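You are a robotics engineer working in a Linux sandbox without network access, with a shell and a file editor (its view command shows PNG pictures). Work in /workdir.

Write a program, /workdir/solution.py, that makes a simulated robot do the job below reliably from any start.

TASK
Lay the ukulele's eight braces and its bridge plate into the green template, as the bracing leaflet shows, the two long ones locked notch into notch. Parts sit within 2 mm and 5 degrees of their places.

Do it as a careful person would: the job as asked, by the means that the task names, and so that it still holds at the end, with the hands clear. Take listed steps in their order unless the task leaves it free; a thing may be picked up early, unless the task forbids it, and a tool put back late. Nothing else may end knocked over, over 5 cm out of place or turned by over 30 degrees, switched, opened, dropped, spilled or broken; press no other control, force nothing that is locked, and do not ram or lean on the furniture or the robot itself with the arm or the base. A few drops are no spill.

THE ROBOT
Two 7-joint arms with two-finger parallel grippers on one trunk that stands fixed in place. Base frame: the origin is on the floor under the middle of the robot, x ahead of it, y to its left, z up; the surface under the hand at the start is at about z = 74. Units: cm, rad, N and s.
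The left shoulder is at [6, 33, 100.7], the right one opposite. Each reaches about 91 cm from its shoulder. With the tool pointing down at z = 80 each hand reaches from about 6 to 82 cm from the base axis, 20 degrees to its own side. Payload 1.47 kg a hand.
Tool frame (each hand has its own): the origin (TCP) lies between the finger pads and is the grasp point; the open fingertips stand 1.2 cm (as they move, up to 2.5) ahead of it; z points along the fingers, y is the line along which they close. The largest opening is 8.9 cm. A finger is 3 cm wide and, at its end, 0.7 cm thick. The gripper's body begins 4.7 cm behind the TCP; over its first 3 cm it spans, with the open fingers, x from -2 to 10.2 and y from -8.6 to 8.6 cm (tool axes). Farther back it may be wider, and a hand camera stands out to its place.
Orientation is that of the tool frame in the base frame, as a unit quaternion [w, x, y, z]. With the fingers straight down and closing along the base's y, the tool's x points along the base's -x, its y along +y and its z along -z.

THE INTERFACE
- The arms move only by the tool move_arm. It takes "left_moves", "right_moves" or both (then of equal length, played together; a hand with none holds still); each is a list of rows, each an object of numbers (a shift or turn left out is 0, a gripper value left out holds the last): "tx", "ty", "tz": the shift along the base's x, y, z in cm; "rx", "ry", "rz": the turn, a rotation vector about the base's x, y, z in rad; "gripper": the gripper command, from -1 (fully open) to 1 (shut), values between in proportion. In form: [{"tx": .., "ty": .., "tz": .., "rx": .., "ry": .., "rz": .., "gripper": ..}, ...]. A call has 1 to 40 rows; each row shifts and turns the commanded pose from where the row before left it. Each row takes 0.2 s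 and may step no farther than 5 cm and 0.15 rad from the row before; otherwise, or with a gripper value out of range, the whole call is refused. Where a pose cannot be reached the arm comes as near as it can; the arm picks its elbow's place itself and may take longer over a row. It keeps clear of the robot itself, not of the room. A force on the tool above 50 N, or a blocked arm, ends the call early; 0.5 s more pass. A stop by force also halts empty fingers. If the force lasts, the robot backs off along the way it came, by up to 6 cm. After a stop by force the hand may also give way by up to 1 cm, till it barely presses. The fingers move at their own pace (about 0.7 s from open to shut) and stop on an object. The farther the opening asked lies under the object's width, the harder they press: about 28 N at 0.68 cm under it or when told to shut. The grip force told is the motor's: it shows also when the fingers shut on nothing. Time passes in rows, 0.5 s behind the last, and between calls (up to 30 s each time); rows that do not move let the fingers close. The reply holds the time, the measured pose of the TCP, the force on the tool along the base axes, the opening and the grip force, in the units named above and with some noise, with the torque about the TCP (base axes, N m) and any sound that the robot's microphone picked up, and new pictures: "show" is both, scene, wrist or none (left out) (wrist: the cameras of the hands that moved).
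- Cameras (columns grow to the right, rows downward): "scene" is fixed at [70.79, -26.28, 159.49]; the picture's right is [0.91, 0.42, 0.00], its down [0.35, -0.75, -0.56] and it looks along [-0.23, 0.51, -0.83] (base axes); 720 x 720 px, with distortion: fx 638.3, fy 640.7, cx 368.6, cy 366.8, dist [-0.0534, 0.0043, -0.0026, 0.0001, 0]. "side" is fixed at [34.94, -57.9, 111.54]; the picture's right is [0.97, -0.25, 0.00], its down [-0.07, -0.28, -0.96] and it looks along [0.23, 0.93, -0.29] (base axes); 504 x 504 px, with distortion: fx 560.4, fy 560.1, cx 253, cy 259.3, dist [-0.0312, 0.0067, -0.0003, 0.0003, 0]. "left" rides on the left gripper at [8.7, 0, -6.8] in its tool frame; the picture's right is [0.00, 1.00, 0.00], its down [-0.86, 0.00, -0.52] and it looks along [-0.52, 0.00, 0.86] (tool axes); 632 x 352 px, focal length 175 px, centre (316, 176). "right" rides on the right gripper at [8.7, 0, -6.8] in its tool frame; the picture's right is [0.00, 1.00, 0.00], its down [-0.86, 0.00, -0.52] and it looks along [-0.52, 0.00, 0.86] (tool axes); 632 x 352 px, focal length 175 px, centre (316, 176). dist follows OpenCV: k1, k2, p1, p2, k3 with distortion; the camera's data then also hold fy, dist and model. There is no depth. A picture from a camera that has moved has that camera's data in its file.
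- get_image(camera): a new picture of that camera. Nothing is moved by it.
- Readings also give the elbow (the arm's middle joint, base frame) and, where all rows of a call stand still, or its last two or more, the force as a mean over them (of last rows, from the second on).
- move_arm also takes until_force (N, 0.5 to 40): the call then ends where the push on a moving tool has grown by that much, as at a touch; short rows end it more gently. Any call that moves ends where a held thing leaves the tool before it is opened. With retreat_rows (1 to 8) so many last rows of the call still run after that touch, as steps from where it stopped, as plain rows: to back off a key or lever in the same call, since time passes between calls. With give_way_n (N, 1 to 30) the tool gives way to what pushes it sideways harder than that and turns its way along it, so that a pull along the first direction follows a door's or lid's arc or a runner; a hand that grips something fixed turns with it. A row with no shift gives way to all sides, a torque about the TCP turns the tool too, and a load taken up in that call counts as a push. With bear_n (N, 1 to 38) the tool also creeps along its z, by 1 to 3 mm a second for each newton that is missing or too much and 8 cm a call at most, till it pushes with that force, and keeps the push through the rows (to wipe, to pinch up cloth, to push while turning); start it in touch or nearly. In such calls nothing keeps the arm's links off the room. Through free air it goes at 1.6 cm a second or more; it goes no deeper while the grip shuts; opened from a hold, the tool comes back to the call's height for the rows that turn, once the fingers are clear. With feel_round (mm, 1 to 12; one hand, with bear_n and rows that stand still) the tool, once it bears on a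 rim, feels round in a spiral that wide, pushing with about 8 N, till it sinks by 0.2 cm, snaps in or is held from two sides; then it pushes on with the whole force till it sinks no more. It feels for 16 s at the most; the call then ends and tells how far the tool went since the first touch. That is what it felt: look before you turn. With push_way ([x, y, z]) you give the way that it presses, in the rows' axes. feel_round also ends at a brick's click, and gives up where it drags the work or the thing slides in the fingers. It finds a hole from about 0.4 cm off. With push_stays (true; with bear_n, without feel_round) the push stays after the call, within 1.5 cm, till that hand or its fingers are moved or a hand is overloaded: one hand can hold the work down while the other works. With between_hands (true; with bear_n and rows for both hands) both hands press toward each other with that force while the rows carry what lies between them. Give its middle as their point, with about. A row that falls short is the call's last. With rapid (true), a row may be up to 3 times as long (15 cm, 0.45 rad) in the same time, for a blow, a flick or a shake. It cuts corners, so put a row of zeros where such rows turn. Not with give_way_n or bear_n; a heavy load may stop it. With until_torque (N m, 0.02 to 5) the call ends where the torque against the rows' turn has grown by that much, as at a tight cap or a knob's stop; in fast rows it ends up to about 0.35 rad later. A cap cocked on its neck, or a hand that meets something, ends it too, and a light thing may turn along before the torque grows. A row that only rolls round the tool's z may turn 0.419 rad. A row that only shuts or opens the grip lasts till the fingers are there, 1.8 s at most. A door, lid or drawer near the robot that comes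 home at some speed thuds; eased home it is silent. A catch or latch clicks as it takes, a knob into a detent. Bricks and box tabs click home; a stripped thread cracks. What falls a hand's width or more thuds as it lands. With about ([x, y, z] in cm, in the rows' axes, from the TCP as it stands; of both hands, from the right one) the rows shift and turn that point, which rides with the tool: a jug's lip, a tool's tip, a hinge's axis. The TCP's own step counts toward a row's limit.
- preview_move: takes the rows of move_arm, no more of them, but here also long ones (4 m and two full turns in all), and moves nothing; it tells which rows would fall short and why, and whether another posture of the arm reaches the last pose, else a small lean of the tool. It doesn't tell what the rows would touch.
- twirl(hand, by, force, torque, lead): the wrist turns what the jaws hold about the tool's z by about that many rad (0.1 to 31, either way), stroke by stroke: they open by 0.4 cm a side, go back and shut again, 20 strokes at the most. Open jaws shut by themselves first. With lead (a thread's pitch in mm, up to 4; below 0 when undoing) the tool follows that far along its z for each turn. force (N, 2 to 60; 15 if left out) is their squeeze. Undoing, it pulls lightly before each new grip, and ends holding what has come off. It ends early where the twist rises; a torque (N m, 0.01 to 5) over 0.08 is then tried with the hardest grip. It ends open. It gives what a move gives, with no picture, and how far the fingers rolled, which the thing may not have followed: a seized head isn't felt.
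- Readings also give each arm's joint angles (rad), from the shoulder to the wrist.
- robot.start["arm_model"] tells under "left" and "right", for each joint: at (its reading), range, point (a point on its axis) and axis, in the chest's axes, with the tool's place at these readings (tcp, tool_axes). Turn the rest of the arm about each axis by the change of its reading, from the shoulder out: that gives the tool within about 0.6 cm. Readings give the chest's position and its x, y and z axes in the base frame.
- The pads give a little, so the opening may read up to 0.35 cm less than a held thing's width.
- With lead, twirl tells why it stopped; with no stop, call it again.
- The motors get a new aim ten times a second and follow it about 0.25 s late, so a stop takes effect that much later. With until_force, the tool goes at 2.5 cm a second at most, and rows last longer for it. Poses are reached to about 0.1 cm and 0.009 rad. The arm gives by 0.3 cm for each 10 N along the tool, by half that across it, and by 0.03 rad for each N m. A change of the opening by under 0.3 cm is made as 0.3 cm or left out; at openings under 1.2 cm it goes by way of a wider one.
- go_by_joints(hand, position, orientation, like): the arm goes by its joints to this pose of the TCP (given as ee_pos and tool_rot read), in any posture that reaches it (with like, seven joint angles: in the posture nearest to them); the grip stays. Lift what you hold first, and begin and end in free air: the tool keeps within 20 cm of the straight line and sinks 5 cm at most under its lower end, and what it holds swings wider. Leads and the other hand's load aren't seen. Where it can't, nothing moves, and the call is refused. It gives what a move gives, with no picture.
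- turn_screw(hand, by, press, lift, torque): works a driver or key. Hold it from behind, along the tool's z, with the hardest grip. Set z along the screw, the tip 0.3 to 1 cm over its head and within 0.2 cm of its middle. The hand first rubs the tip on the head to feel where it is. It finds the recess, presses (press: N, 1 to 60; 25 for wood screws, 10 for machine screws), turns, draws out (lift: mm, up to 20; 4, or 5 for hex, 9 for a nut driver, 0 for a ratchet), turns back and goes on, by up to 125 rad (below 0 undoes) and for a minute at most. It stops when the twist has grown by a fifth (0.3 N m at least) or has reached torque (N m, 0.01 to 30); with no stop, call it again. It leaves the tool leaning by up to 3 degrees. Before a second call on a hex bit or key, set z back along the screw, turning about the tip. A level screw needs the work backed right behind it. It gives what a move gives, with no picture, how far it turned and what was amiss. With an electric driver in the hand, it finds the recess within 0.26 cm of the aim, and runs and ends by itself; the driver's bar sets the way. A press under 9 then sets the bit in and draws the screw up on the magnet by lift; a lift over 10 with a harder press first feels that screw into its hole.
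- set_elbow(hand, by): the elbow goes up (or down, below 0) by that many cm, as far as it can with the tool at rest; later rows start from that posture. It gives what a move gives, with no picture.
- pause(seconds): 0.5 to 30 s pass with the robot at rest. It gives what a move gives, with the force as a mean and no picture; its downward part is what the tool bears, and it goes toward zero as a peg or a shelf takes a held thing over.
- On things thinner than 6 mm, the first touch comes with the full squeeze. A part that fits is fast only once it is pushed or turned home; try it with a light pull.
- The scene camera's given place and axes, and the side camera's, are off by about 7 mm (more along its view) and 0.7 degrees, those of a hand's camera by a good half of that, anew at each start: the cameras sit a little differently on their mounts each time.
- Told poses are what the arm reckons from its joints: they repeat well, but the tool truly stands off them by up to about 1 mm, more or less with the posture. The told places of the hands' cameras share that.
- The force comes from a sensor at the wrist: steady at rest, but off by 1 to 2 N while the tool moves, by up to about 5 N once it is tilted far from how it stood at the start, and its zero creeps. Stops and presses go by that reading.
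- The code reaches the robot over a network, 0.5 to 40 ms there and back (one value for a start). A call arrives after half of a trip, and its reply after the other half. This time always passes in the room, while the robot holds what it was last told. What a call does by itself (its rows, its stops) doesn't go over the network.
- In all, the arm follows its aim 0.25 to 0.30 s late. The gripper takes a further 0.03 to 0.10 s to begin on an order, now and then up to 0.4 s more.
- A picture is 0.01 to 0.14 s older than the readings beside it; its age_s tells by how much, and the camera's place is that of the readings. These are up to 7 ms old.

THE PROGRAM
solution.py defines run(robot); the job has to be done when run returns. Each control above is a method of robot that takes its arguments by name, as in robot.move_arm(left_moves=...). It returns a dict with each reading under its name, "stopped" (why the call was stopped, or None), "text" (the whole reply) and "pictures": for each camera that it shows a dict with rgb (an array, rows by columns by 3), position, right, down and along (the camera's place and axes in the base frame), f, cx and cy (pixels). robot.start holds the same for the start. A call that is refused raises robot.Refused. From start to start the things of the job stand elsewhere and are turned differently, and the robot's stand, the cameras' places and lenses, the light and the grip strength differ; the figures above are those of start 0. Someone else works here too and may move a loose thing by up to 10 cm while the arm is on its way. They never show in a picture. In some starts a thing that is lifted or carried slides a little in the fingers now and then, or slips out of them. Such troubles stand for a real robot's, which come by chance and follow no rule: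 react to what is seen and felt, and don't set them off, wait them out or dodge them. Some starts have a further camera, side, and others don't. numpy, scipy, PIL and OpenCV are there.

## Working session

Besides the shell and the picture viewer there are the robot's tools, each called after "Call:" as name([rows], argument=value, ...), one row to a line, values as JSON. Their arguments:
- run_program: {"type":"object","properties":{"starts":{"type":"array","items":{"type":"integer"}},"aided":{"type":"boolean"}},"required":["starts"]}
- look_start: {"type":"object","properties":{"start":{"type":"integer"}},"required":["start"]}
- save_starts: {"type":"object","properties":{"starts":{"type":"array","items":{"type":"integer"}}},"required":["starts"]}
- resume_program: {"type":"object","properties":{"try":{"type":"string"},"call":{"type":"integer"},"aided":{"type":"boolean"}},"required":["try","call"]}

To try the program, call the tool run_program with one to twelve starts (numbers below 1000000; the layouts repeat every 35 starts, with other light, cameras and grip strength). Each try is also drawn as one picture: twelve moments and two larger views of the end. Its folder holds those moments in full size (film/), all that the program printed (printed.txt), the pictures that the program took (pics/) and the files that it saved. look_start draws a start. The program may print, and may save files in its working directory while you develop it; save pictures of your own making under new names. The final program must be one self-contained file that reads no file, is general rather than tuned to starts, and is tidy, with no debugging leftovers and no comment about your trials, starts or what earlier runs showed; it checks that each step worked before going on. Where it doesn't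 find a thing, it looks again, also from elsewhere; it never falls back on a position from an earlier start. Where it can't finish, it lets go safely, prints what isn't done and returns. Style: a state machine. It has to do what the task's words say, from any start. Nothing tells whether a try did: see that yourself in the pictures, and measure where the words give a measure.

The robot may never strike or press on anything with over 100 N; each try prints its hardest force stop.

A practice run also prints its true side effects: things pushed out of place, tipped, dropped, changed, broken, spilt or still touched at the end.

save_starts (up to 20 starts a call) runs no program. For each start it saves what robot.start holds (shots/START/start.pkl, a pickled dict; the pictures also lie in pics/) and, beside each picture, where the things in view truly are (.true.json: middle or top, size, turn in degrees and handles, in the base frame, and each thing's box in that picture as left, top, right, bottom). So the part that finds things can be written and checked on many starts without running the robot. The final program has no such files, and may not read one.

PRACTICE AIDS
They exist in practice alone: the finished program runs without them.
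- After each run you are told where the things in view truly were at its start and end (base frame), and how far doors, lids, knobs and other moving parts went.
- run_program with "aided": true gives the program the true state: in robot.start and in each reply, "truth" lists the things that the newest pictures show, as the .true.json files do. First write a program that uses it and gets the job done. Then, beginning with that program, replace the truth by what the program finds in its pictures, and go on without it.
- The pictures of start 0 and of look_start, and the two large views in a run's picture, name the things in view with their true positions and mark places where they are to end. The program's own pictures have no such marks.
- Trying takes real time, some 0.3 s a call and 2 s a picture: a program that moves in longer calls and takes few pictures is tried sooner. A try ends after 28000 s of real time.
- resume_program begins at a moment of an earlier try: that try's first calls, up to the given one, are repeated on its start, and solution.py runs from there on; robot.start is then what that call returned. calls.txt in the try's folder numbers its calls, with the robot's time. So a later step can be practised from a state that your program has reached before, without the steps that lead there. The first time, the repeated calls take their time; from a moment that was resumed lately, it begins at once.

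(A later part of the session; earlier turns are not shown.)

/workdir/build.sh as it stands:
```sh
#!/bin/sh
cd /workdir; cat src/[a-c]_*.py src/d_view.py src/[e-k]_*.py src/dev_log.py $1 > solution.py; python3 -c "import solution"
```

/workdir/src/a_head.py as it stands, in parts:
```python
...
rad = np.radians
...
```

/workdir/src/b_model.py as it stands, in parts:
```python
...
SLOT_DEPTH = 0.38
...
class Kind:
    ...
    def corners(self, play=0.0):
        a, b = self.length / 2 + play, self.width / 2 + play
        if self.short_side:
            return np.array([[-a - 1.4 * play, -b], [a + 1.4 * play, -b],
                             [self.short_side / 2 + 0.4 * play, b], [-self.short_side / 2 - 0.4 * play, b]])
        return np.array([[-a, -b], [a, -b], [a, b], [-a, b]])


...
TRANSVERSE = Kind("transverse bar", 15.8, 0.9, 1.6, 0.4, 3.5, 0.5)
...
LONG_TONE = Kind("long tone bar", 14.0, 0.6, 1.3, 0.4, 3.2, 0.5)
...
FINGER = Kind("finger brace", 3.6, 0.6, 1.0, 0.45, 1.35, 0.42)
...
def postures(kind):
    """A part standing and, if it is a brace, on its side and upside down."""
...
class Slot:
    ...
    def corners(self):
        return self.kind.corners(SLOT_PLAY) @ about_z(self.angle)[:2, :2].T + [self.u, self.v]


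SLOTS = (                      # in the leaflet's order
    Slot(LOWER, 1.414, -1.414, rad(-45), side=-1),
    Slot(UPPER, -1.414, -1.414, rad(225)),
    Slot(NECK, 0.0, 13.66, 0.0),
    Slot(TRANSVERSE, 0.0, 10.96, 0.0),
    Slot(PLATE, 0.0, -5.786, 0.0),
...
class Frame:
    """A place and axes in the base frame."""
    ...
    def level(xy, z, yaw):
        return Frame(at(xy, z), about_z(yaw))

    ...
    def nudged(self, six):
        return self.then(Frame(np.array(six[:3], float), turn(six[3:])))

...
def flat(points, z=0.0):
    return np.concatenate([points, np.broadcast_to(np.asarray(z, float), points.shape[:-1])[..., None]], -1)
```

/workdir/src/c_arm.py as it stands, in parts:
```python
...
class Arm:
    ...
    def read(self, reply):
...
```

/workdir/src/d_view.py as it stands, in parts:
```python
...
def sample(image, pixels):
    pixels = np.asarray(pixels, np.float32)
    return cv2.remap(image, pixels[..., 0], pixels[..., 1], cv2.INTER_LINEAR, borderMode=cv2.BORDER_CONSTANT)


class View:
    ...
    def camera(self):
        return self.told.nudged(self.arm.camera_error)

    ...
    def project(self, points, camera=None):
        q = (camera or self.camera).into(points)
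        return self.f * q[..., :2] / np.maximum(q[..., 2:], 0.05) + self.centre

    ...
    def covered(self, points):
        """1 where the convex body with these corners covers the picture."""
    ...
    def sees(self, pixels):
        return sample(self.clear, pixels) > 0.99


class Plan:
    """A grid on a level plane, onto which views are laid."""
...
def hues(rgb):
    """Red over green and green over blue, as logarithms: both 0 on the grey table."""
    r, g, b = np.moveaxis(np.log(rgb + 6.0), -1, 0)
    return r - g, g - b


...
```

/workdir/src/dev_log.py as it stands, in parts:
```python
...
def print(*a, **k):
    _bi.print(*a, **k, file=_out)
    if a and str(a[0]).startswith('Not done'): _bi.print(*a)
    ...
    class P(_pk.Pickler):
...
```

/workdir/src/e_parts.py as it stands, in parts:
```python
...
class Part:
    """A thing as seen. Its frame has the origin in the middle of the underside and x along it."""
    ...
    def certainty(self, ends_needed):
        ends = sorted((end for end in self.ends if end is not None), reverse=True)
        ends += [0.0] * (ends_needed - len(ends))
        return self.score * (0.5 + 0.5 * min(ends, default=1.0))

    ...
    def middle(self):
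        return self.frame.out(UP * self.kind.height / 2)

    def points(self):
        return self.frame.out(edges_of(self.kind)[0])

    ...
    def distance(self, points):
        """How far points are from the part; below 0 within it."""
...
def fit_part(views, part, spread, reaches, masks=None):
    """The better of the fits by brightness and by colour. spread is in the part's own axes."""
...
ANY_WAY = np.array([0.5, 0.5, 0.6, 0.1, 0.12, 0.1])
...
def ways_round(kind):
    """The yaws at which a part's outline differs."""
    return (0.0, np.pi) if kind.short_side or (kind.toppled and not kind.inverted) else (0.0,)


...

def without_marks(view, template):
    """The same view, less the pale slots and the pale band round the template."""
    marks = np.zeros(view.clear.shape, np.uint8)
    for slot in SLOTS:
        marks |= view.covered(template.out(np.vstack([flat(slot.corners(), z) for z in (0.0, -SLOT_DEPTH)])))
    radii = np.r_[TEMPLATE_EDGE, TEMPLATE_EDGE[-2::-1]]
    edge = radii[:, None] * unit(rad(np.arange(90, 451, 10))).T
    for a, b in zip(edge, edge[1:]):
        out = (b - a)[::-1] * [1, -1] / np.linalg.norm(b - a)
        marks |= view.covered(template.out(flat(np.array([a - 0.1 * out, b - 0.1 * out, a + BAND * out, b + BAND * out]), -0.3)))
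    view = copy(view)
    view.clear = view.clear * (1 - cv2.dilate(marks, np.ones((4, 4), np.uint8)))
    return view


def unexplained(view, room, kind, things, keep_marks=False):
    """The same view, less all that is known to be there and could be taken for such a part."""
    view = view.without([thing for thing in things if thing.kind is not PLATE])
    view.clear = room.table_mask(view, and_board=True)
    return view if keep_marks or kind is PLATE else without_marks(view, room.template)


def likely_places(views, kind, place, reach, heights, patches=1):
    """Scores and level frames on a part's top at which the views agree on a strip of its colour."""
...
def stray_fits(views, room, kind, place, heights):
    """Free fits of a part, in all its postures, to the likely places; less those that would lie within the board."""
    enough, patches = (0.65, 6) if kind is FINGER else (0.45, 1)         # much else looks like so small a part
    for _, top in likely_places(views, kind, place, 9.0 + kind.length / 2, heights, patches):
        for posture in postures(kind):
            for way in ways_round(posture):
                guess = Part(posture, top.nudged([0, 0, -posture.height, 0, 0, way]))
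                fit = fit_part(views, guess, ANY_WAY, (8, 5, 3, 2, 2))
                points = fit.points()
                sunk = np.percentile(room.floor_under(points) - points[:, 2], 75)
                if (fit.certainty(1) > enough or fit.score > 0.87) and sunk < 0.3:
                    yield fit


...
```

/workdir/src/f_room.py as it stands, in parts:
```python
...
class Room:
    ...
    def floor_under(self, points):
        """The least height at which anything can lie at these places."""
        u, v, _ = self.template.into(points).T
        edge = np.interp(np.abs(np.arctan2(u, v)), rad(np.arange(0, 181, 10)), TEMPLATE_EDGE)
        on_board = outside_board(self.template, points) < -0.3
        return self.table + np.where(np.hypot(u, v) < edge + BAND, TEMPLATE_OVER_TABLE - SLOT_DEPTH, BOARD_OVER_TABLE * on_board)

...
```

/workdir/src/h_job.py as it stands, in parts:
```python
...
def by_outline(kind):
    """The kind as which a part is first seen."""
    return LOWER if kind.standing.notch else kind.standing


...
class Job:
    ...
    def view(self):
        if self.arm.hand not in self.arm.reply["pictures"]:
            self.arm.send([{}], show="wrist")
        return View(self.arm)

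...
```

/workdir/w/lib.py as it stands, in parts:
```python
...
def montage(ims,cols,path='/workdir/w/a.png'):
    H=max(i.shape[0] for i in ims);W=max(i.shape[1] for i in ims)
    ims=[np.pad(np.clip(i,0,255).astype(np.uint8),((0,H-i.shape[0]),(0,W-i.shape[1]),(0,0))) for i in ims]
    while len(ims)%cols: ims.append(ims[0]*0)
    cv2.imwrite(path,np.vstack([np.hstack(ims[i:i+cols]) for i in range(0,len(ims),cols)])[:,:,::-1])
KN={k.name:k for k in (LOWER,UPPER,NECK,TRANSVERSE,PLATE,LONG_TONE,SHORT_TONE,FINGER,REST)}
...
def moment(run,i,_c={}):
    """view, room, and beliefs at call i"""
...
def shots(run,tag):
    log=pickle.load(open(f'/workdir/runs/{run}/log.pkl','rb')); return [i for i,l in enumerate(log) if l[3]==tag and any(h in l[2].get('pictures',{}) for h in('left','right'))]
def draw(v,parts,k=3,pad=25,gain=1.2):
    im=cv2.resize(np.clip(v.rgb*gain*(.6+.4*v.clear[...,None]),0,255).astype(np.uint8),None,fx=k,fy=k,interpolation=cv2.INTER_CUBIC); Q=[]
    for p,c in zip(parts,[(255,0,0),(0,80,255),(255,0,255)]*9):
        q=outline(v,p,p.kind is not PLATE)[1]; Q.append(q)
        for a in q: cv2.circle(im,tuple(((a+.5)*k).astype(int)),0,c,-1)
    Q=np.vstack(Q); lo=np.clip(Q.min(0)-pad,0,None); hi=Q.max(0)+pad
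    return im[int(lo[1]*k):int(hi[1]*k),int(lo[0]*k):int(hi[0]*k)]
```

```bash
cd /workdir; export OMP_NUM_THREADS=1 OPENBLAS_NUM_THREADS=1; grep -E '028_start49 234|025_start25 2' w/before.txt; python3 - <<'E'
p='/workdir/src/e_parts.py'; s=open(p).read()
s=s.replace("points[:, 2], 75)","points[:, 2], 90)").replace("and sunk < 0.3:","and sunk < 0.22:")
open(p,'w').write(s)
E
cat > /tmp/v2.py <<'E'
exec(open('/workdir/w/lib.py').read())
for run,i0,k in (('028_start49',234,TRANSVERSE),('025_start25',225,LONG_TONE)):
    g=[i for i in shots(run,'examine') if i0<=i<i0+8][:3]
    ms=[moment(run,i) for i in g]; m=ms[-1]; views=[x.view for x in ms]; b=np.r_[ms[0].view.camera.origin[:2],76.]; print(run,b)
    things=m.loose+list(m.laid.values())+[m.rest]*bool(m.rest)
    for km,H in ((False,m.room.table + np.arange(0.6, 4.5, 0.6)),(True,m.room.template.origin[2] + np.array([0.15, 0.5, 0.85, 1.2]))):
      V=[unexplained(v,m.room,k,things,keep_marks=km) for v in views]
      for n in (1,3):
        for s,top in likely_places(V,k,b,9+k.length/2,H,n):
            r=[]
            for posture in postures(k):
                for way in ways_round(posture):
                    fit=fit_part(V,Part(posture, top.nudged([0, 0, -posture.height, 0, 0, way])),ANY_WAY,(8,5,3,2,2)); p=fit.points(); r.append((round(fit.certainty(1),2),round(float(np.percentile(m.room.floor_under(p)-p[:,2],90)),2)))
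            print(km,n,round(s,2),top.origin.round(1),round(np.degrees(top.yaw)),max(r))
E
python3 /tmp/v2.py
```

```text
FALSE 025_start25 225 long ton ([61.9, 20.8, 78.0], -176.0, 0) => ([72.6, 21.4, 76.0], 118, 'side', 0.75, 0.75) 4s
ok 025_start25 249 long ton None => None 5s
FALSE 025_start25 277 long ton None => ([62.0, 20.9, 78.0], 3, 'up', 1.0, 1.0) 2s
ok 028_start49 234 transver ([60.4, 42.9, 76.2], -5.0, 78) => ([60.2, 42.8, 75.8], 176, 'side', 0.85, 0.85) 2s
028_start49 [61.803 36.66  76.   ]
False 1 0.26 [61.1 43.  75.2] 176 (0.54, 1.03)
False 1 0.26 [61.9 43.  75.2] 178 (0.33, 1.19)
False 1 0.25 [60.7 43.  75.8] 178 (0.41, 0.9)
False 1 0.21 [61.4 42.9 74.6] 176 (0.53, 1.04)
False 3 0.26 [61.1 43.  75.2] 176 (0.54, 1.03)
False 3 0.26 [61.9 43.  75.2] 178 (0.33, 1.19)
False 3 0.25 [60.7 43.  75.8] 178 (0.41, 0.9)
False 3 0.23 [59.9 43.2 75.2] 178 (0.4, 0.92)
False 3 0.23 [63.1 42.9 75.2] 176 (0.35, 2.66)
False 3 0.23 [59.2 43.2 75.2] 176 (0.4, 0.94)
False 3 0.22 [62.6 42.9 75.8] 178 (0.33, 1.19)
False 3 0.21 [57.8 43.2 75.2] 178 (0.43, 0.68)
False 3 0.21 [67.  42.6 75.8] 176 (0.21, 1.26)
False 3 0.21 [58.9 43.  75.8] 0 (0.35, 0.72)
False 3 0.2 [57.8 42.9 75.8] 2 (0.33, 0.69)
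False 3 0.2 [63.2 43.  75.8] 2 (0.33, -0.62)
True 1 0.4 [62.3 36.7 76.4] 0 (0.98, 1.47)
True 1 0.3 [64.1 36.7 76.4] 176 (0.42, 1.47)
True 1 0.3 [63.4 36.9 76.8] 180 (0.42, 1.47)
True 1 0.28 [59.9 36.9 76.4] 5 (0.41, 1.47)
True 3 0.4 [62.3 36.7 76.4] 0 (0.98, 1.47)
True 3 0.36 [60.2 36.7 76.4] 180 (0.41, 1.47)
True 3 0.34 [64.3 36.9 76.4] 180 (0.42, 1.47)
True 3 0.3 [63.4 36.9 76.8] 180 (0.42, 1.47)
True 3 0.28 [50.9 20.8 76.4] 63 (0.41, 1.63)
True 3 0.28 [62.6 42.3 76.4] 169 (0.38, 0.72)
True 3 0.27 [51.2 21.3 76.4] 65 (0.38, 1.62)
True 3 0.27 [64.9 40.9 77.5] 0 (0.12, 0.9)
True 3 0.27 [62.  42.1 76.4] 9 (0.2, 0.7)
True 3 0.26 [64.6 42.  76.4] 167 (0.23, 1.32)
True 3 0.26 [64.3 40.9 77.5] 176 (0.14, 0.98)
True 3 0.26 [58.  36.7 76.4] 5 (0.33, 1.47)
025_start25 [61.742 20.426 76.   ]
False 1 0.22 [63.9 27.2 75.8] 139 (0.07, 1.73)
False 1 0.22 [63.9 27.2 76.4] 137 (0.05, 0.41)
False 1 0.21 [66.  23.9 74.6] 178 (0.13, 2.27)
False 1 0.21 [67.6 24.8 77.6] 168 (0.0, -0.42)
False 3 0.22 [63.9 27.2 75.8] 139 (0.07, 1.73)
False 3 0.22 [63.9 27.2 76.4] 137 (0.05, 0.41)
False 3 0.21 [66.  23.9 74.6] 178 (0.13, 2.27)
False 3 0.21 [67.6 24.8 77.6] 168 (0.0, -0.42)
False 3 0.21 [64.2 26.8 75.2] 143 (0.06, 1.91)
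False 3 0.21 [67.2 24.7 78.2] 172 (0.0, -1.02)
False 3 0.2 [64.3 26.6 75.8] 143 (0.06, 2.25)
False 3 0.2 [70.6 24.2 77.6] 168 (0.0, -0.42)
False 3 0.2 [66.6 24.1 74.6] 172 (0.14, 1.94)
False 3 0.2 [69.3 24.4 78.2] 172 (0.0, -1.02)
False 3 0.2 [67.8 24.7 78.2] 176 (0.0, -1.02)
False 3 0.2 [68.8 24.1 78.2] 149 (0.01, -0.56)
True 1 0.37 [51.9 22.7 76.4] 65 (0.56, 0.45)
True 1 0.36 [72.6 21.5 76.4] 115 (0.75, 0.29)
True 1 0.35 [52.5 23.6 76.4] 61 (0.49, 1.23)
True 1 0.33 [73.2 20.5 76.4] 119 (0.71, 0.24)
True 3 0.37 [51.9 22.7 76.4] 65 (0.56, 0.45)
True 3 0.36 [72.6 21.5 76.4] 115 (0.75, 0.29)
True 3 0.35 [52.5 23.6 76.4] 61 (0.49, 1.23)
True 3 0.34 [71.8 23.  76.4] 117 (0.5, 0.31)
True 3 0.33 [51.  20.8 76.4] 65 (0.35, 1.14)
True 3 0.33 [73.2 20.5 76.4] 119 (0.71, 0.24)
True 3 0.33 [73.5 19.4 76.4] 115 (0.7, 0.94)
True 3 0.32 [72.6 20.9 76.8] 117 (0.65, 0.25)
True 3 0.32 [52.3 22.9 76.8] 63 (0.52, 0.45)
True 3 0.32 [72.1 22.4 76.4] 119 (0.76, 0.3)
True 3 0.31 [51.4 21.7 76.4] 61 (0.49, 0.43)
True 3 0.31 [52.8 24.1 76.4] 59 (0.52, 0.49)
```

```bash
cd /workdir; export OMP_NUM_THREADS=1 OPENBLAS_NUM_THREADS=1; python3 - <<'E'
p='/workdir/src/e_parts.py'; s=open(p).read()
s=s.replace('''                guess = Part(posture, top.nudged([0, 0, -posture.height, 0, 0, way]))
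                fit = fit_part(views, guess, ANY_WAY, (8, 5, 3, 2, 2))
''','''                drop = min(posture.height, top.origin[2] - room.floor_under(top.origin))
                fit = fit_part(views, Part(posture, top.nudged([0, 0, -drop, 0, 0, way])), ANY_WAY, (8, 5, 3, 2, 2))
''')
open(p,'w').write(s)
E
sed -i 's/fit=fit_part(V,Part(posture, top.nudged(\[0, 0, -posture.height,/fit=fit_part(V,Part(posture, top.nudged([0, 0, -min(posture.height,top.origin[2]-m.room.floor_under(top.origin)),/; s/for n in (1,3)/for n in (1,)/' /tmp/v2.py; python3 /tmp/v2.py; python3 - <<'E'
exec(open('/workdir/w/lib.py').read())
run='028_start49'; g=[i for i in shots(run,'examine') if 234<=i<242][:3]; ms=[moment(run,i) for i in g]; m=ms[-1]; k=TRANSVERSE
things=m.loose+list(m.laid.values())
for km in (False,True):
  V=[unexplained(x.view,m.room,k,things,keep_marks=km) for x in ms]
  for way in (0,np.pi):
    f=fit_part(V,Part(postures(k)[1],Frame.level((60.4,42.9),75.75,rad(-5)+way)),ANY_WAY,(8,5,3,2,2)); p=f.points(); print(km,f.score,f.ends,f.middle,np.percentile(m.room.floor_under(p)-p[:,2],[75,90]))
montage([draw(v,[f],k=3) for v in V],1)
E
```

```text
028_start49 [61.803 36.66  76.   ]
False 1 0.26 [61.1 43.  75.2] 176 (0.93, -0.23)
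False 1 0.26 [61.9 43.  75.2] 178 (0.92, -0.23)
False 1 0.25 [60.7 43.  75.8] 178 (0.93, -0.22)
False 1 0.21 [61.4 42.9 74.6] 176 (0.93, -0.23)
True 1 0.4 [62.3 36.7 76.4] 0 (0.98, 1.47)
True 1 0.3 [64.1 36.7 76.4] 176 (0.42, 1.47)
True 1 0.3 [63.4 36.9 76.8] 180 (0.42, 1.47)
True 1 0.28 [59.9 36.9 76.4] 5 (0.41, 1.47)
025_start25 [61.742 20.426 76.   ]
False 1 0.22 [63.9 27.2 75.8] 139 (0.03, 1.89)
False 1 0.22 [63.9 27.2 76.4] 137 (0.04, -0.0)
False 1 0.21 [66.  23.9 74.6] 178 (0.0, 0.0)
False 1 0.21 [67.6 24.8 77.6] 168 (0.0, -0.42)
True 1 0.37 [51.9 22.7 76.4] 65 (0.57, 0.46)
True 1 0.36 [72.6 21.5 76.4] 115 (0.75, 0.29)
True 1 0.35 [52.5 23.6 76.4] 61 (0.48, 1.24)
True 1 0.33 [73.2 20.5 76.4] 119 (0.71, 0.24)
False 0.6702127659574468 (0.0, None) [60.156 43.013 76.465] [-0.556 -0.085]
False 0.9292929292929293 (None, 1.0) [60.375 42.897 76.265] [-0.701 -0.218]
True 0.6077348066298343 (0.1111111111111111, None) [60.373 42.937 76.389] [-0.437 -0.075]
True 0.9568345323741008 (None, 1.0) [60.419 42.934 76.333] [-0.881 -0.222]
```

View /workdir/w/a.png

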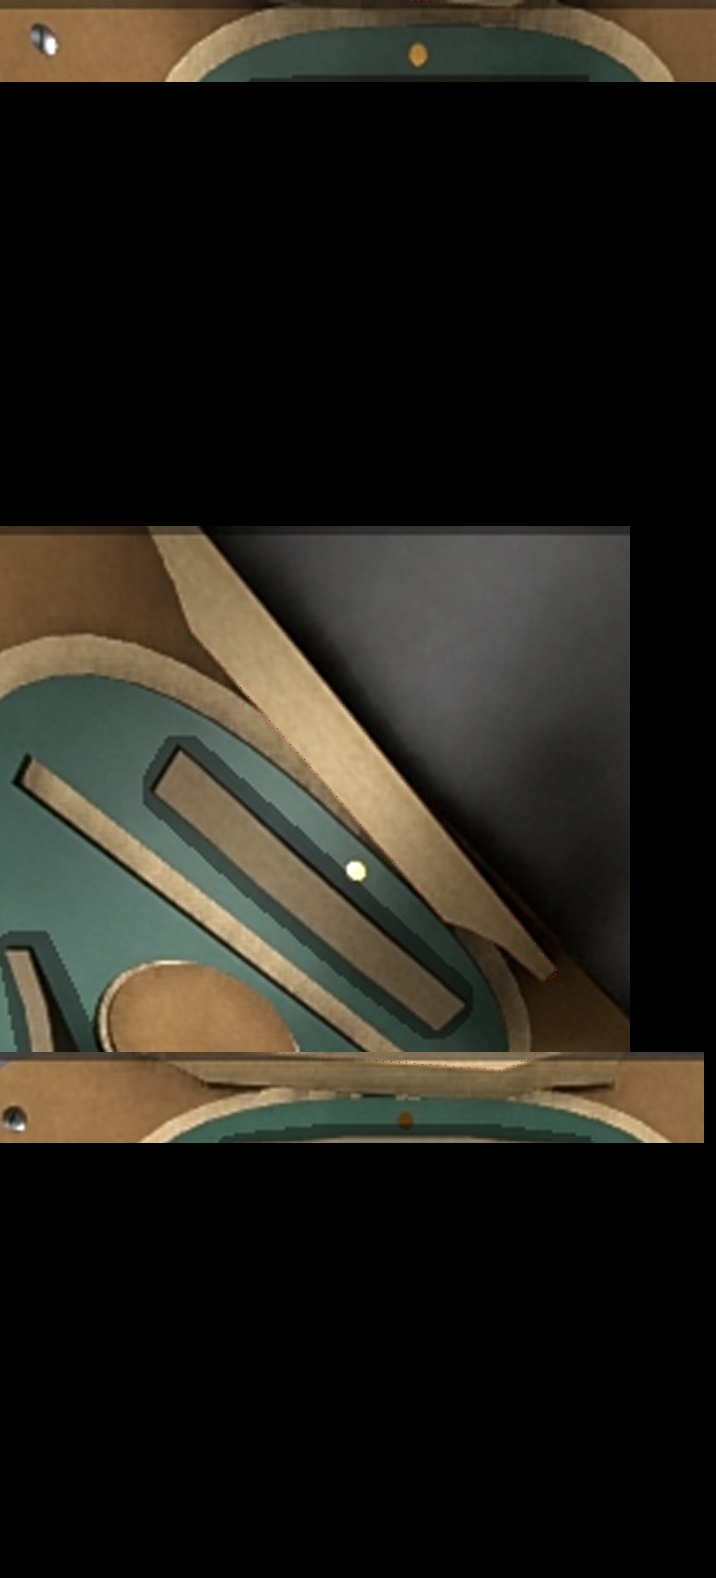

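```bash
cd /workdir; export OMP_NUM_THREADS=1 OPENBLAS_NUM_THREADS=1; time python3 w/t13.py '02*' '03*' '019*' '018*' > w/after.txt; cut -d' ' -f1 w/after.txt | sort | uniq -c; grep -v '^ok' w/after.txt; sed -n '/^def likely_places/,/^def level_or/p' src/e_parts.py
```

```text
      7 FALSE
      1 MISS
    116 ok
FALSE 025_start25 225 long ton ([61.9, 20.8, 78.0], -176.0, 0) => ([73.2, 20.2, 76.0], -64, 'side', 0.65, 0.65) 4s
FALSE 025_start25 277 long ton None => ([62.0, 20.9, 78.0], 3, 'up', 1.0, 1.0) 2s
FALSE 025_start26 492 finger b None => ([70.9, 30.1, 76.2], -103, 'side', 0.95, 0.89) 15s
FALSE 025_start7 117 neck bra None => ([39.1, 49.8, 74.4], 30, 'inv', 1.0, 1.0) 2s
FALSE 026_start18 51 lower cr ([63.8, 28.4, 77.0], -39.0, 0) => ([61.5, 30.1, 77.1], 142, 'inv', 0.82, 0.82) 2s
FALSE 026_start20 191 long ton None => ([76.1, 13.0, 76.9], 81, 'up', 0.47, 0.47) 4s
MISS 028_start53 241 bridge p ([72.0, 0.8, 75.0], -14.0, 0) => None 1s
FALSE 032_start71 370 finger b None => ([49.5, 18.6, 76.0], 58, 'side', 0.87, 0.87) 11s
def likely_places(views, kind, place, reach, heights, patches=1):
    """Scores and level frames on a part's top at which the views agree on a strip of its colour."""
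    x, y, cell = *place[:2], 0.15
    size, found = int(kind.length / cell / 2) + 12, []
    for z in heights:
        plan, votes = Plan(x - reach, x + reach, y - reach, y + reach, z, cell), 0.0
        for view in views:
            pixels = view.project(plan.points)
            colours = cv2.GaussianBlur(sample(view.rgb, pixels), (0, 0), 0.7)
            red, yellow = hues(colours)
            bright = cv2.morphologyEx(np.log(colours[..., 1] + 6), cv2.MORPH_TOPHAT, np.ones((23, 23), np.uint8))
            fits = rosewood(red, yellow) if kind is PLATE else (bright > 0.18) & (yellow > 0.12)
            votes = votes + view.sees(pixels) * (fits - 0.3)
        votes = np.pad(votes / len(views), size).astype(np.float32)
        for yaw in np.arange(0, np.pi, 0.5 / kind.length):
            pattern = np.zeros((2 * size + 1, 2 * size + 1), np.float32)
            for length, value in ((kind.length + 3, -0.5), (kind.length, 1.0)):
                corners = replace(kind, length=length, short_side=0.0).corners() @ about_z(yaw)[:2, :2].T / cell + size
                cv2.fillConvexPoly(pattern, (corners * 16).round().astype(np.int32), value, shift=4)
            scores = cv2.matchTemplate(votes, pattern / np.float32((pattern > 0).sum()), cv2.TM_CCORR)
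            for _ in range(patches):
                _, score, _, where = cv2.minMaxLoc(scores)
                found.append((score, Frame.level(plan.place(where), z, yaw)))
                cv2.circle(scores, where, int(2.0 / cell), 0.0, -1)
    best = []
    for score, frame in sorted(found, key=lambda entry: -entry[0]):
        near = [other for _, other in best if np.linalg.norm((frame.origin - other.origin)[:2]) < 1.5]
        if score > 0.1 and len(near) < 4 and all(np.linalg.norm(frame.origin - other.origin) > 0.5
                                                 or abs(wrap(frame.yaw - other.yaw, np.pi)) > 0.3 for other in near):
            best.append((score, frame))
    return best[:4 * patches]


def stray_fits(views, room, kind, place, heights):
    """Free fits of a part, in all its postures, to the likely places; less those that would lie within the board."""
    enough, patches = (0.65, 6) if kind is FINGER else (0.45, 1)         # much else looks like so small a part
    for _, top in likely_places(views, kind, place, 9.0 + kind.length / 2, heights, patches):
        for posture in postures(kind):
            for way in ways_round(posture):
                drop = min(posture.height, top.origin[2] - room.floor_under(top.origin))
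                fit = fit_part(views, Part(posture, top.nudged([0, 0, -drop, 0, 0, way])), ANY_WAY, (8, 5, 3, 2, 2))
                points = fit.points()
                sunk = np.percentile(room.floor_under(points) - points[:, 2], 90)
                if (fit.certainty(1) > enough or fit.score > 0.87) and sunk < 0.22:
                    yield fit


def find_stray(views, room, kind, place, things):
    """A part near that place, also where it lies at a slant, on the board or on other parts; None if unseen."""
    masked = [unexplained(view, room, kind, things) for view in views]
    fits = list(stray_fits(masked, room, kind, place, room.table + np.arange(0.6, 4.5, 0.6)))
    if not any(fit.certainty(1) > 0.75 for fit in fits):         # it may lie along a slot or the band
        unmasked = [unexplained(view, room, kind, things, keep_marks=True) for view in views]
        fits += stray_fits(unmasked, room, kind, place, room.template.origin[2] + np.array([0.15, 0.5, 0.85, 1.2]))
    best = max(fits, key=lambda part: part.certainty(1), default=None)
    if best and best.highest_foot() < room.table + 0.5:
        level = true_posture(views, room, replace(best, frame=Frame.level(best.frame.origin, room.table, best.frame.yaw)))
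        if level and level.score > best.score - 0.1:
            return level
    return best and replace(best, stray=True)


def level_or_propped(views, room, part, things):
real	6m6.638s
user	9m44.511s
sys	1m6.273s
```

```bash
cd /workdir; export OMP_NUM_THREADS=1 OPENBLAS_NUM_THREADS=1; cat > w/t15.py <<'E'
# rank of the right lead in recorded searches
exec(open('/workdir/w/lib.py').read())
import builtins, multiprocessing as mp
cv2.setNumThreads(1)
def rank(hints,t):
    seen=[]
    for s,p in sorted(hints,key=lambda h:-h[0]):
        if all(np.linalg.norm((p-q)[:2])>3 for q in seen):
            seen.append(p)
            if np.linalg.norm((p-t)[:2])<6: return len(seen),round(s,2)
    return None
def one(run):
    out=[]
    try: I=shots(run,'search'); moment(run,I[0])
    except Exception: return out
    groups=[]
    for i in I:
        if groups and i-groups[-1][-1]<9 and len(groups[-1])<8: groups[-1].append(i)
        else: groups.append([i])
    for g in [g for g in groups if len(g)==8][:4]:
        ms=[moment(run,i) for i in g]; m=ms[-1]; k=by_outline(m.slot.kind); laid=list(m.laid.values())
        T=[t for x in ms for t in x.reply.get('truth',[]) if t['name'] in KN and by_outline(KN[t['name']]) is k and not any(np.linalg.norm(p.middle-t['centre'])<0.35 for p in laid+m.loose)]
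        if not T: continue
        t=np.array(T[0]['centre']); things=m.loose+laid+[m.rest]*bool(m.rest); old=[]; new=[]; t0=time.time()
        for x in ms:
            v=x.view; r=unexplained(v,m.room,k,things)
            old+=[(s,f.origin) for s,f in likely_places([r],k,v.camera.origin,20.,[m.room.table+2.])]
            for s,top in likely_places([r],k,v.camera.origin,20.,[m.room.table+2.],6 if k is FINGER else 2):
                fl=m.room.floor_under(top.origin); best=0
                for posture in postures(k):
                    z=fl+posture.height; o=v.camera.origin; q=o+(top.origin-o)*(z-o[2])/(top.origin[2]-o[2])
                    for way in ways_round(posture):
                        best=max(best,fit_part([r],Part(posture,Frame.level(q,fl,top.yaw+way)),ANY_WAY,(5,3,2)).certainty(2))
                new.append((best,top.origin))
        out.append((run,g[0],k.name[:8],t,T[0]['tilt'],'old',rank(old,t),'new',rank(new,t),round(time.time()-t0)))
    return out
runs=sorted(os.path.basename(d) for p in sys.argv[1:] for d in glob.glob('/workdir/runs/'+p))
with mp.Pool(2) as P:
    for o in P.imap(one,runs):
        for l in o: builtins.print(*l)
E
time python3 w/t15.py '02*' '03*'
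```

```text
020_start32 162 bridge p [71.4  0.6 75. ] 0 old (1, 0.39) new (1, 0.89) 3
025_start25 231 long ton [61.9 20.8 78. ] 0 old (8, 0.25) new (1, 0.5) 10
025_start25 256 long ton [61.9 20.8 78. ] 0 old (8, 0.25) new (1, 0.5) 9
025_start26 475 finger b [70.9 30.1 76.1] 90 old (2, 0.71) new (16, 0.19) 21
025_start26 499 finger b [70.9 30.1 76.1] 90 old (2, 0.69) new (11, 0.23) 17
025_start26 524 finger b [70.9 30.1 76.1] 90 old (3, 0.66) new (16, 0.05) 20
025_start26 559 finger b [70.9 30.1 76.1] 90 old (4, 0.72) new (13, 0.21) 17
026_start20 171 long ton [45.3 24.2 74.6] 0 old None new None 9
026_start33 156 long ton [56.1 -8.9 74.6] 0 old None new (1, 0.5) 7
028_start46 472 bridge p [62.1 24.9 76.1] 0 old (1, 0.38) new (1, 1.0) 3
028_start48 374 finger b [54.  16.9 76.7] 0 old (5, 0.66) new (1, 1.0) 20
028_start48 399 finger b [54.  16.9 76.7] 0 old (5, 0.67) new (1, 0.86) 18
029_start58 118 lower cr [54.4 56.9 74.7] 0 old (1, 0.59) new (1, 0.98) 8
032_start71 303 finger b [71.3 20.3 76.5] 90 old (4, 0.74) new (6, 0.5) 18
032_start71 328 finger b [71.3 20.3 76.5] 90 old (6, 0.54) new (6, 0.58) 17
032_start71 352 finger b [71.3 20.3 76.5] 90 old (5, 0.65) new (4, 0.67) 18
032_start71 377 finger b [71.3 20.3 76.5] 90 old (2, 0.74) new (4, 0.5) 15
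real	2m29.707s
user	3m40.954s
sys	0m13.645s
```

```bash
cd /workdir; python3 - <<'E'
exec(open('/workdir/w/lib.py').read())
run='025_start25'; g=[i for i in shots(run,'examine') if 225<=i<233][:3]; ms=[moment(run,i) for i in g]; m=ms[-1]; k=LONG_TONE
things=m.loose+list(m.laid.values()); print([(p.kind.name,p.middle.round(1)) for p in things])
V=[unexplained(x.view,m.room,k,things) for x in ms]
montage([np.clip(v.rgb*1.2*(.5+.5*v.clear[...,None]),0,255) for v in V],2)
E
```

```text
[('short tone bar', array([53.7, -1.2, 74.6])), ('finger brace', array([ 56.3, -10.9,  74.5])), ('finger brace', array([39.9, 24.6, 74.5])), ('lower cross brace', array([63.4, 24.3, 76.6])), ('upper cross brace', array([60.6, 24.4, 76.6])), ('neck brace', array([62.1, 39.4, 76.3])), ('transverse bar', array([62. , 36.7, 76.7])), ('bridge plate', array([61.9, 20. , 76.1]))]
```

View /workdir/w/a.png

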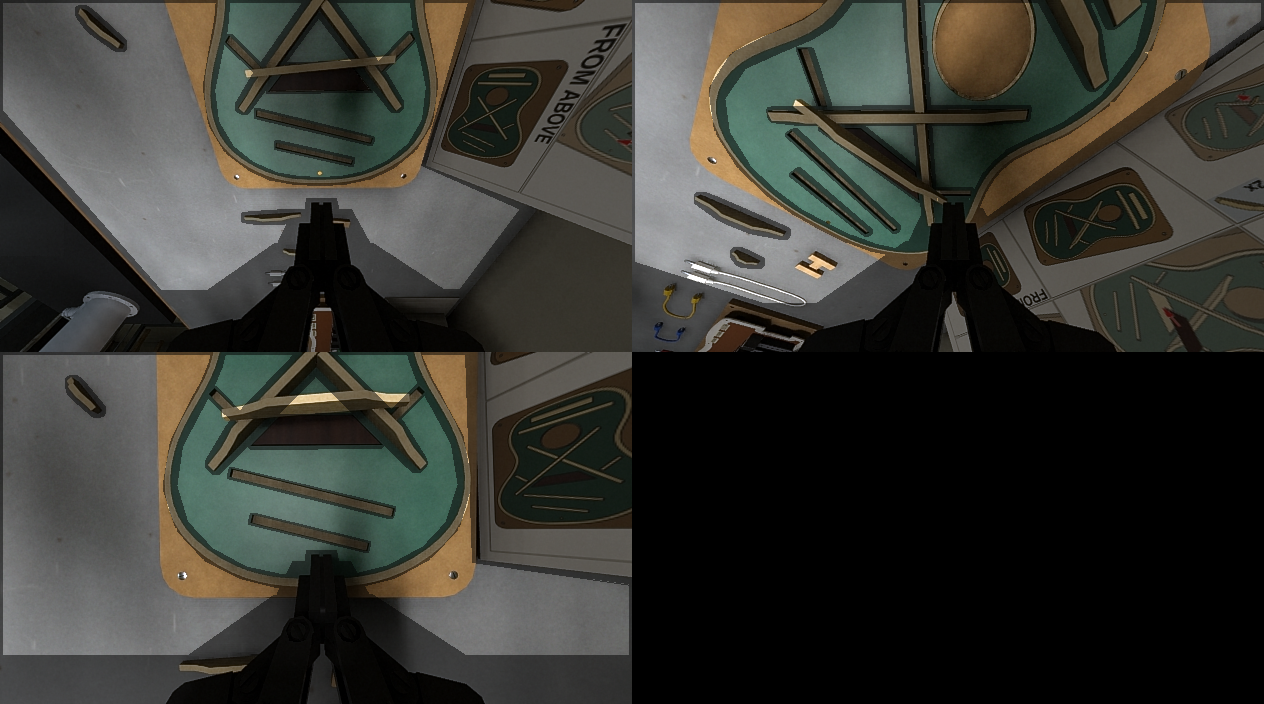

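```bash
cd /workdir; export OMP_NUM_THREADS=1 OPENBLAS_NUM_THREADS=1; sed -i 's/np.arange(0.6, 4.5, 0.6)/np.arange(0.6, 5.1, 0.6)/; s/(0.65, 6) if kind is FINGER else (0.45, 1)/(0.65, 6) if kind is FINGER else (0.5, 3)/' src/e_parts.py; K=long python3 w/t13.py '025*' '026*'; python3 - <<'E'
exec(open('/workdir/w/lib.py').read())
run='025_start25'; g=[i for i in shots(run,'examine') if 225<=i<233][:3]; ms=[moment(run,i) for i in g]; m=ms[-1]; k=LONG_TONE
things=m.loose+list(m.laid.values())
V=[unexplained(x.view,m.room,k,things) for x in ms]
for z in (77.6,78.2,78.8): print([(round(s,2),f.origin.round(1).tolist(),round(np.degrees(f.yaw))) for s,f in likely_places(V,k,np.array([61.9,20.8,0]),5,[z],1)])
E
```

```text
ok 025_start22 198 long ton ([57.6, 16.5, 76.6], -169.0, 90) => ([57.7, 16.4, 76.5], -169, 'side', 0.89, 0.89) 6s
FALSE 025_start25 225 long ton ([61.9, 20.8, 78.0], -176.0, 0) => ([73.3, 19.8, 76.1], -65, 'side', 0.66, 0.66) 12s
ok 025_start25 249 long ton None => None 12s
FALSE 025_start25 277 long ton None => ([62.0, 20.9, 78.0], 3, 'up', 1.0, 1.0) 5s
ok 025_start5 226 long ton ([62.1, 20.5, 77.6], -34.0, 6) => ([62.2, 20.3, 77.6], 146, 'up', 0.99, 0.99) 6s
ok 026_start20 191 long ton None => None 11s
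ok 026_start33 174 long ton None => None 10s
[]
[(0.11, [65.9, 23.3, 78.2], 29), (0.1, [66.6, 23.9, 78.2], 35)]
[(0.13, [66.5, 18.2, 78.8], 90), (0.12, [66.2, 19.2, 78.8], 86), (0.11, [66.6, 21.8, 78.8], 106), (0.11, [66.4, 23.0, 78.8], 104)]
```

```bash
cd /workdir; export OMP_NUM_THREADS=1 OPENBLAS_NUM_THREADS=1; python3 - <<'E'
exec(open('/workdir/w/lib.py').read())
run='025_start25'; g=[i for i in shots(run,'examine') if 225<=i<233][:3]; ms=[moment(run,i) for i in g]; m=ms[-1]; k=LONG_TONE
things=m.loose+list(m.laid.values())
V=[unexplained(x.view,m.room,k,things) for x in ms]; ims=[]
plan=Plan(48,76,12,32,78.4,0.15)
for v in V:
    px=v.project(plan.points); c=cv2.GaussianBlur(sample(v.rgb,px),(0,0),0.7); red,yel=hues(c)
    b=cv2.morphologyEx(np.log(c+6),cv2.MORPH_TOPHAT,np.ones((23,23),np.uint8)); s=v.sees(px)
    f=lambda m: np.repeat((m*200.+55*s)[...,None]*s[...,None],3,2)
    ims+=[c*1.3,f((b[...,1]>.18)&(yel>.12)),f((b[...,0]>.18)&(yel>.12)),f((b[...,0]>.25)&(yel>.12)&(red>-0.05))]
montage([cv2.resize(i.astype(np.float32),None,fx=1.7,fy=1.7) for i in ims],4)
E
```

```text
(no output)
```

View /workdir/w/a.png

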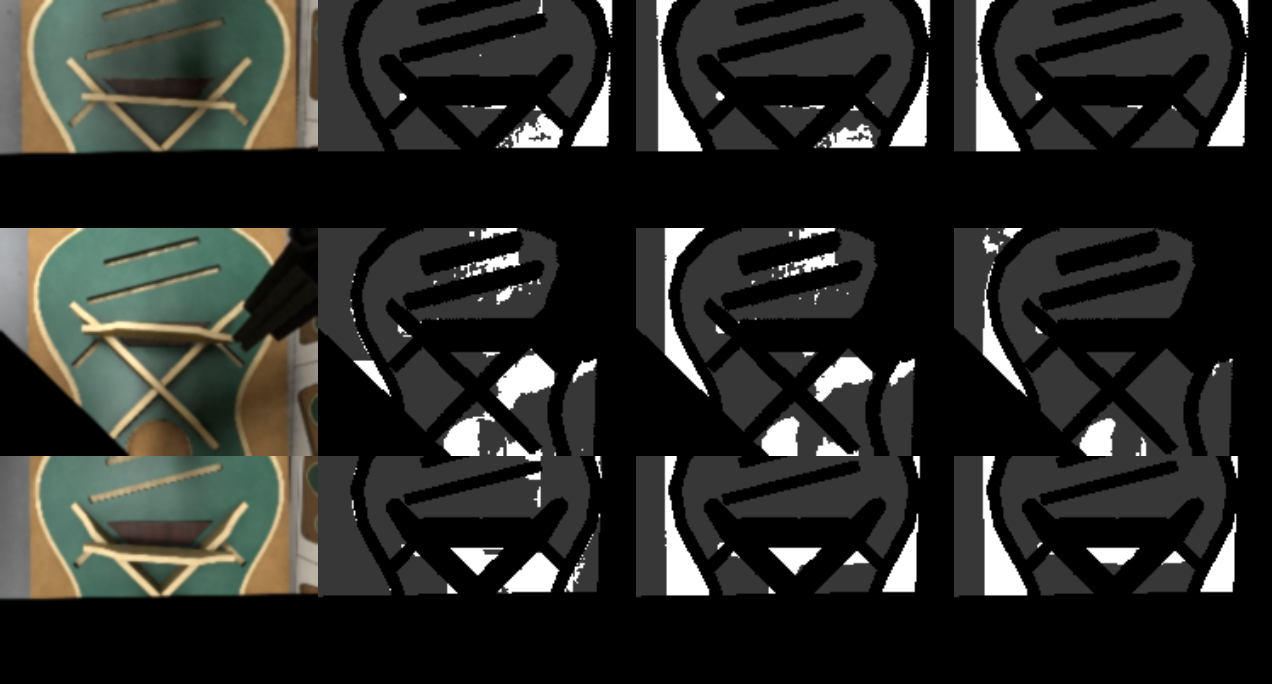

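```bash
cd /workdir; export OMP_NUM_THREADS=1 OPENBLAS_NUM_THREADS=1; python3 - <<'E'
p='/workdir/src/e_parts.py'; s=open(p).read()
s=s.replace('''def without_marks(view, template):
    """The same view, less the pale slots and the pale band round the template."""
    marks = np.zeros(view.clear.shape, np.uint8)
    for slot in SLOTS:
        marks |= view.covered(template.out(np.vstack([flat(slot.corners(), z) for z in (0.0, -SLOT_DEPTH)])))
''','''def without_marks(view, template, things):
    """The same view, less the pale floors of the empty slots and the pale band round the template."""
    marks = np.zeros(view.clear.shape, np.uint8)
    for slot in SLOTS:
        if all(thing.distance(template.out(np.array([slot.u, slot.v, -0.2]))) > 0 for thing in things):
            marks |= view.covered(template.out(np.vstack([flat(slot.corners(), z) for z in (0.0, -SLOT_DEPTH)])))
''')
s=s.replace("without_marks(view, room.template)","without_marks(view, room.template, things)")
s=s.replace("(bright > 0.18) & (yellow > 0.12)","(bright > 0.18) & (yellow > 0.12) & (red > -0.08)")
open(p,'w').write(s)
E
time python3 w/t13.py '02*' '03*' '019*' '018*' > w/after.txt; cut -d' ' -f1 w/after.txt | sort | uniq -c; grep -v '^ok' w/after.txt
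```

```text
      4 FALSE
      1 MISS
    119 ok
FALSE 025_start25 277 long ton None => ([62.0, 20.9, 78.0], 2, 'up', 0.99, 0.99) 6s
FALSE 025_start7 117 neck bra None => ([39.1, 49.8, 74.4], 30, 'inv', 1.0, 1.0) 6s
FALSE 028_start48 340 finger b ([54.0, 16.9, 76.7], -163.0, 0) => ([54.4, 18.0, 77.9], -161, 'side', 1.0, 1.0) 7s
MISS 028_start53 241 bridge p ([72.0, 0.8, 75.0], -14.0, 0) => None 1s
FALSE 032_start71 370 finger b None => ([49.5, 18.6, 76.0], 58, 'side', 0.87, 0.87) 8s
real	9m12.464s
user	15m53.992s
sys	1m28.967s
```

```bash
cd /workdir; cat src/x_drop2.py; cat src/x_drop.py
```

```text
# experiment: let parts go somewhere on their way
import random as _rnd
_done = set()
_send = Arm.send
def _send2(self, rows, **options):
    job = self.robot.job
    if self.held and self.robot.tag in ('align', 'set_aside') and job.slot not in _done and len(rows) > 4:
        if not _done: _rnd.seed(int(job.template.origin[0] * 1e4))
        _done.add(job.slot)
        if _rnd.random() < 0.55:
            k = int(len(rows) * _rnd.uniform(0.05, 0.8)); held, self.held = self.held, None
            rows = [dict(r) for r in rows[:k + 2]]; rows[k]['gripper'] = grip_for(self.opening + 1.0)
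            _send(self, rows); self.held = held; self.resync()
            print('\nINJECT', [(t['centre'], t['yaw'], t['tilt']) for t in self.reply.get('truth', []) if t['name'] == held.kind.name])
            raise Slipped
    return _send(self, rows, **options)
Arm.send = _send2
# experiment: let parts go over the template at chosen places
import random as _rnd
_done = set()
_al = Job.align
def _align(self):
    r = _al(self)
    if self.slot in _done or r == self.set_aside: return r
    if not _done: _rnd.seed(int(self.template.origin[0] * 1e4))
    _done.add(self.slot)
    if _rnd.random() > _SHARE: return r
    mode = _rnd.choice(['low', 'high', 'off', 'off'])
    arm = self.arm
    if mode == 'off':
        d = np.array([_rnd.uniform(-7, 3), _rnd.uniform(-6, 6), 0]); arm.move((arm.aim + d, arm.yaw + _rnd.uniform(-.6, .6)))
    else:
        d = self.seat.axes @ np.array([-0.6, -0.2, -1.7]) if mode == 'low' else np.zeros(3); arm.shift(d)
    held, arm.held = arm.held, None
    arm.set_opening(held.kind.width + 1.0); arm.held = held
    print('\nINJECT', mode, d.round(1), [(t['centre'], t['yaw'], t['tilt']) for t in arm.reply.get('truth', []) if t['name'] == held.kind.name])
    raise Slipped
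Job.align = _align
_SHARE = 0.5
```

```bash
cd /workdir; ./build.sh src/x_drop.py; tail -3 solution.py
```

```text
    raise Slipped
Job.align = _align
_SHARE = 0.5
```

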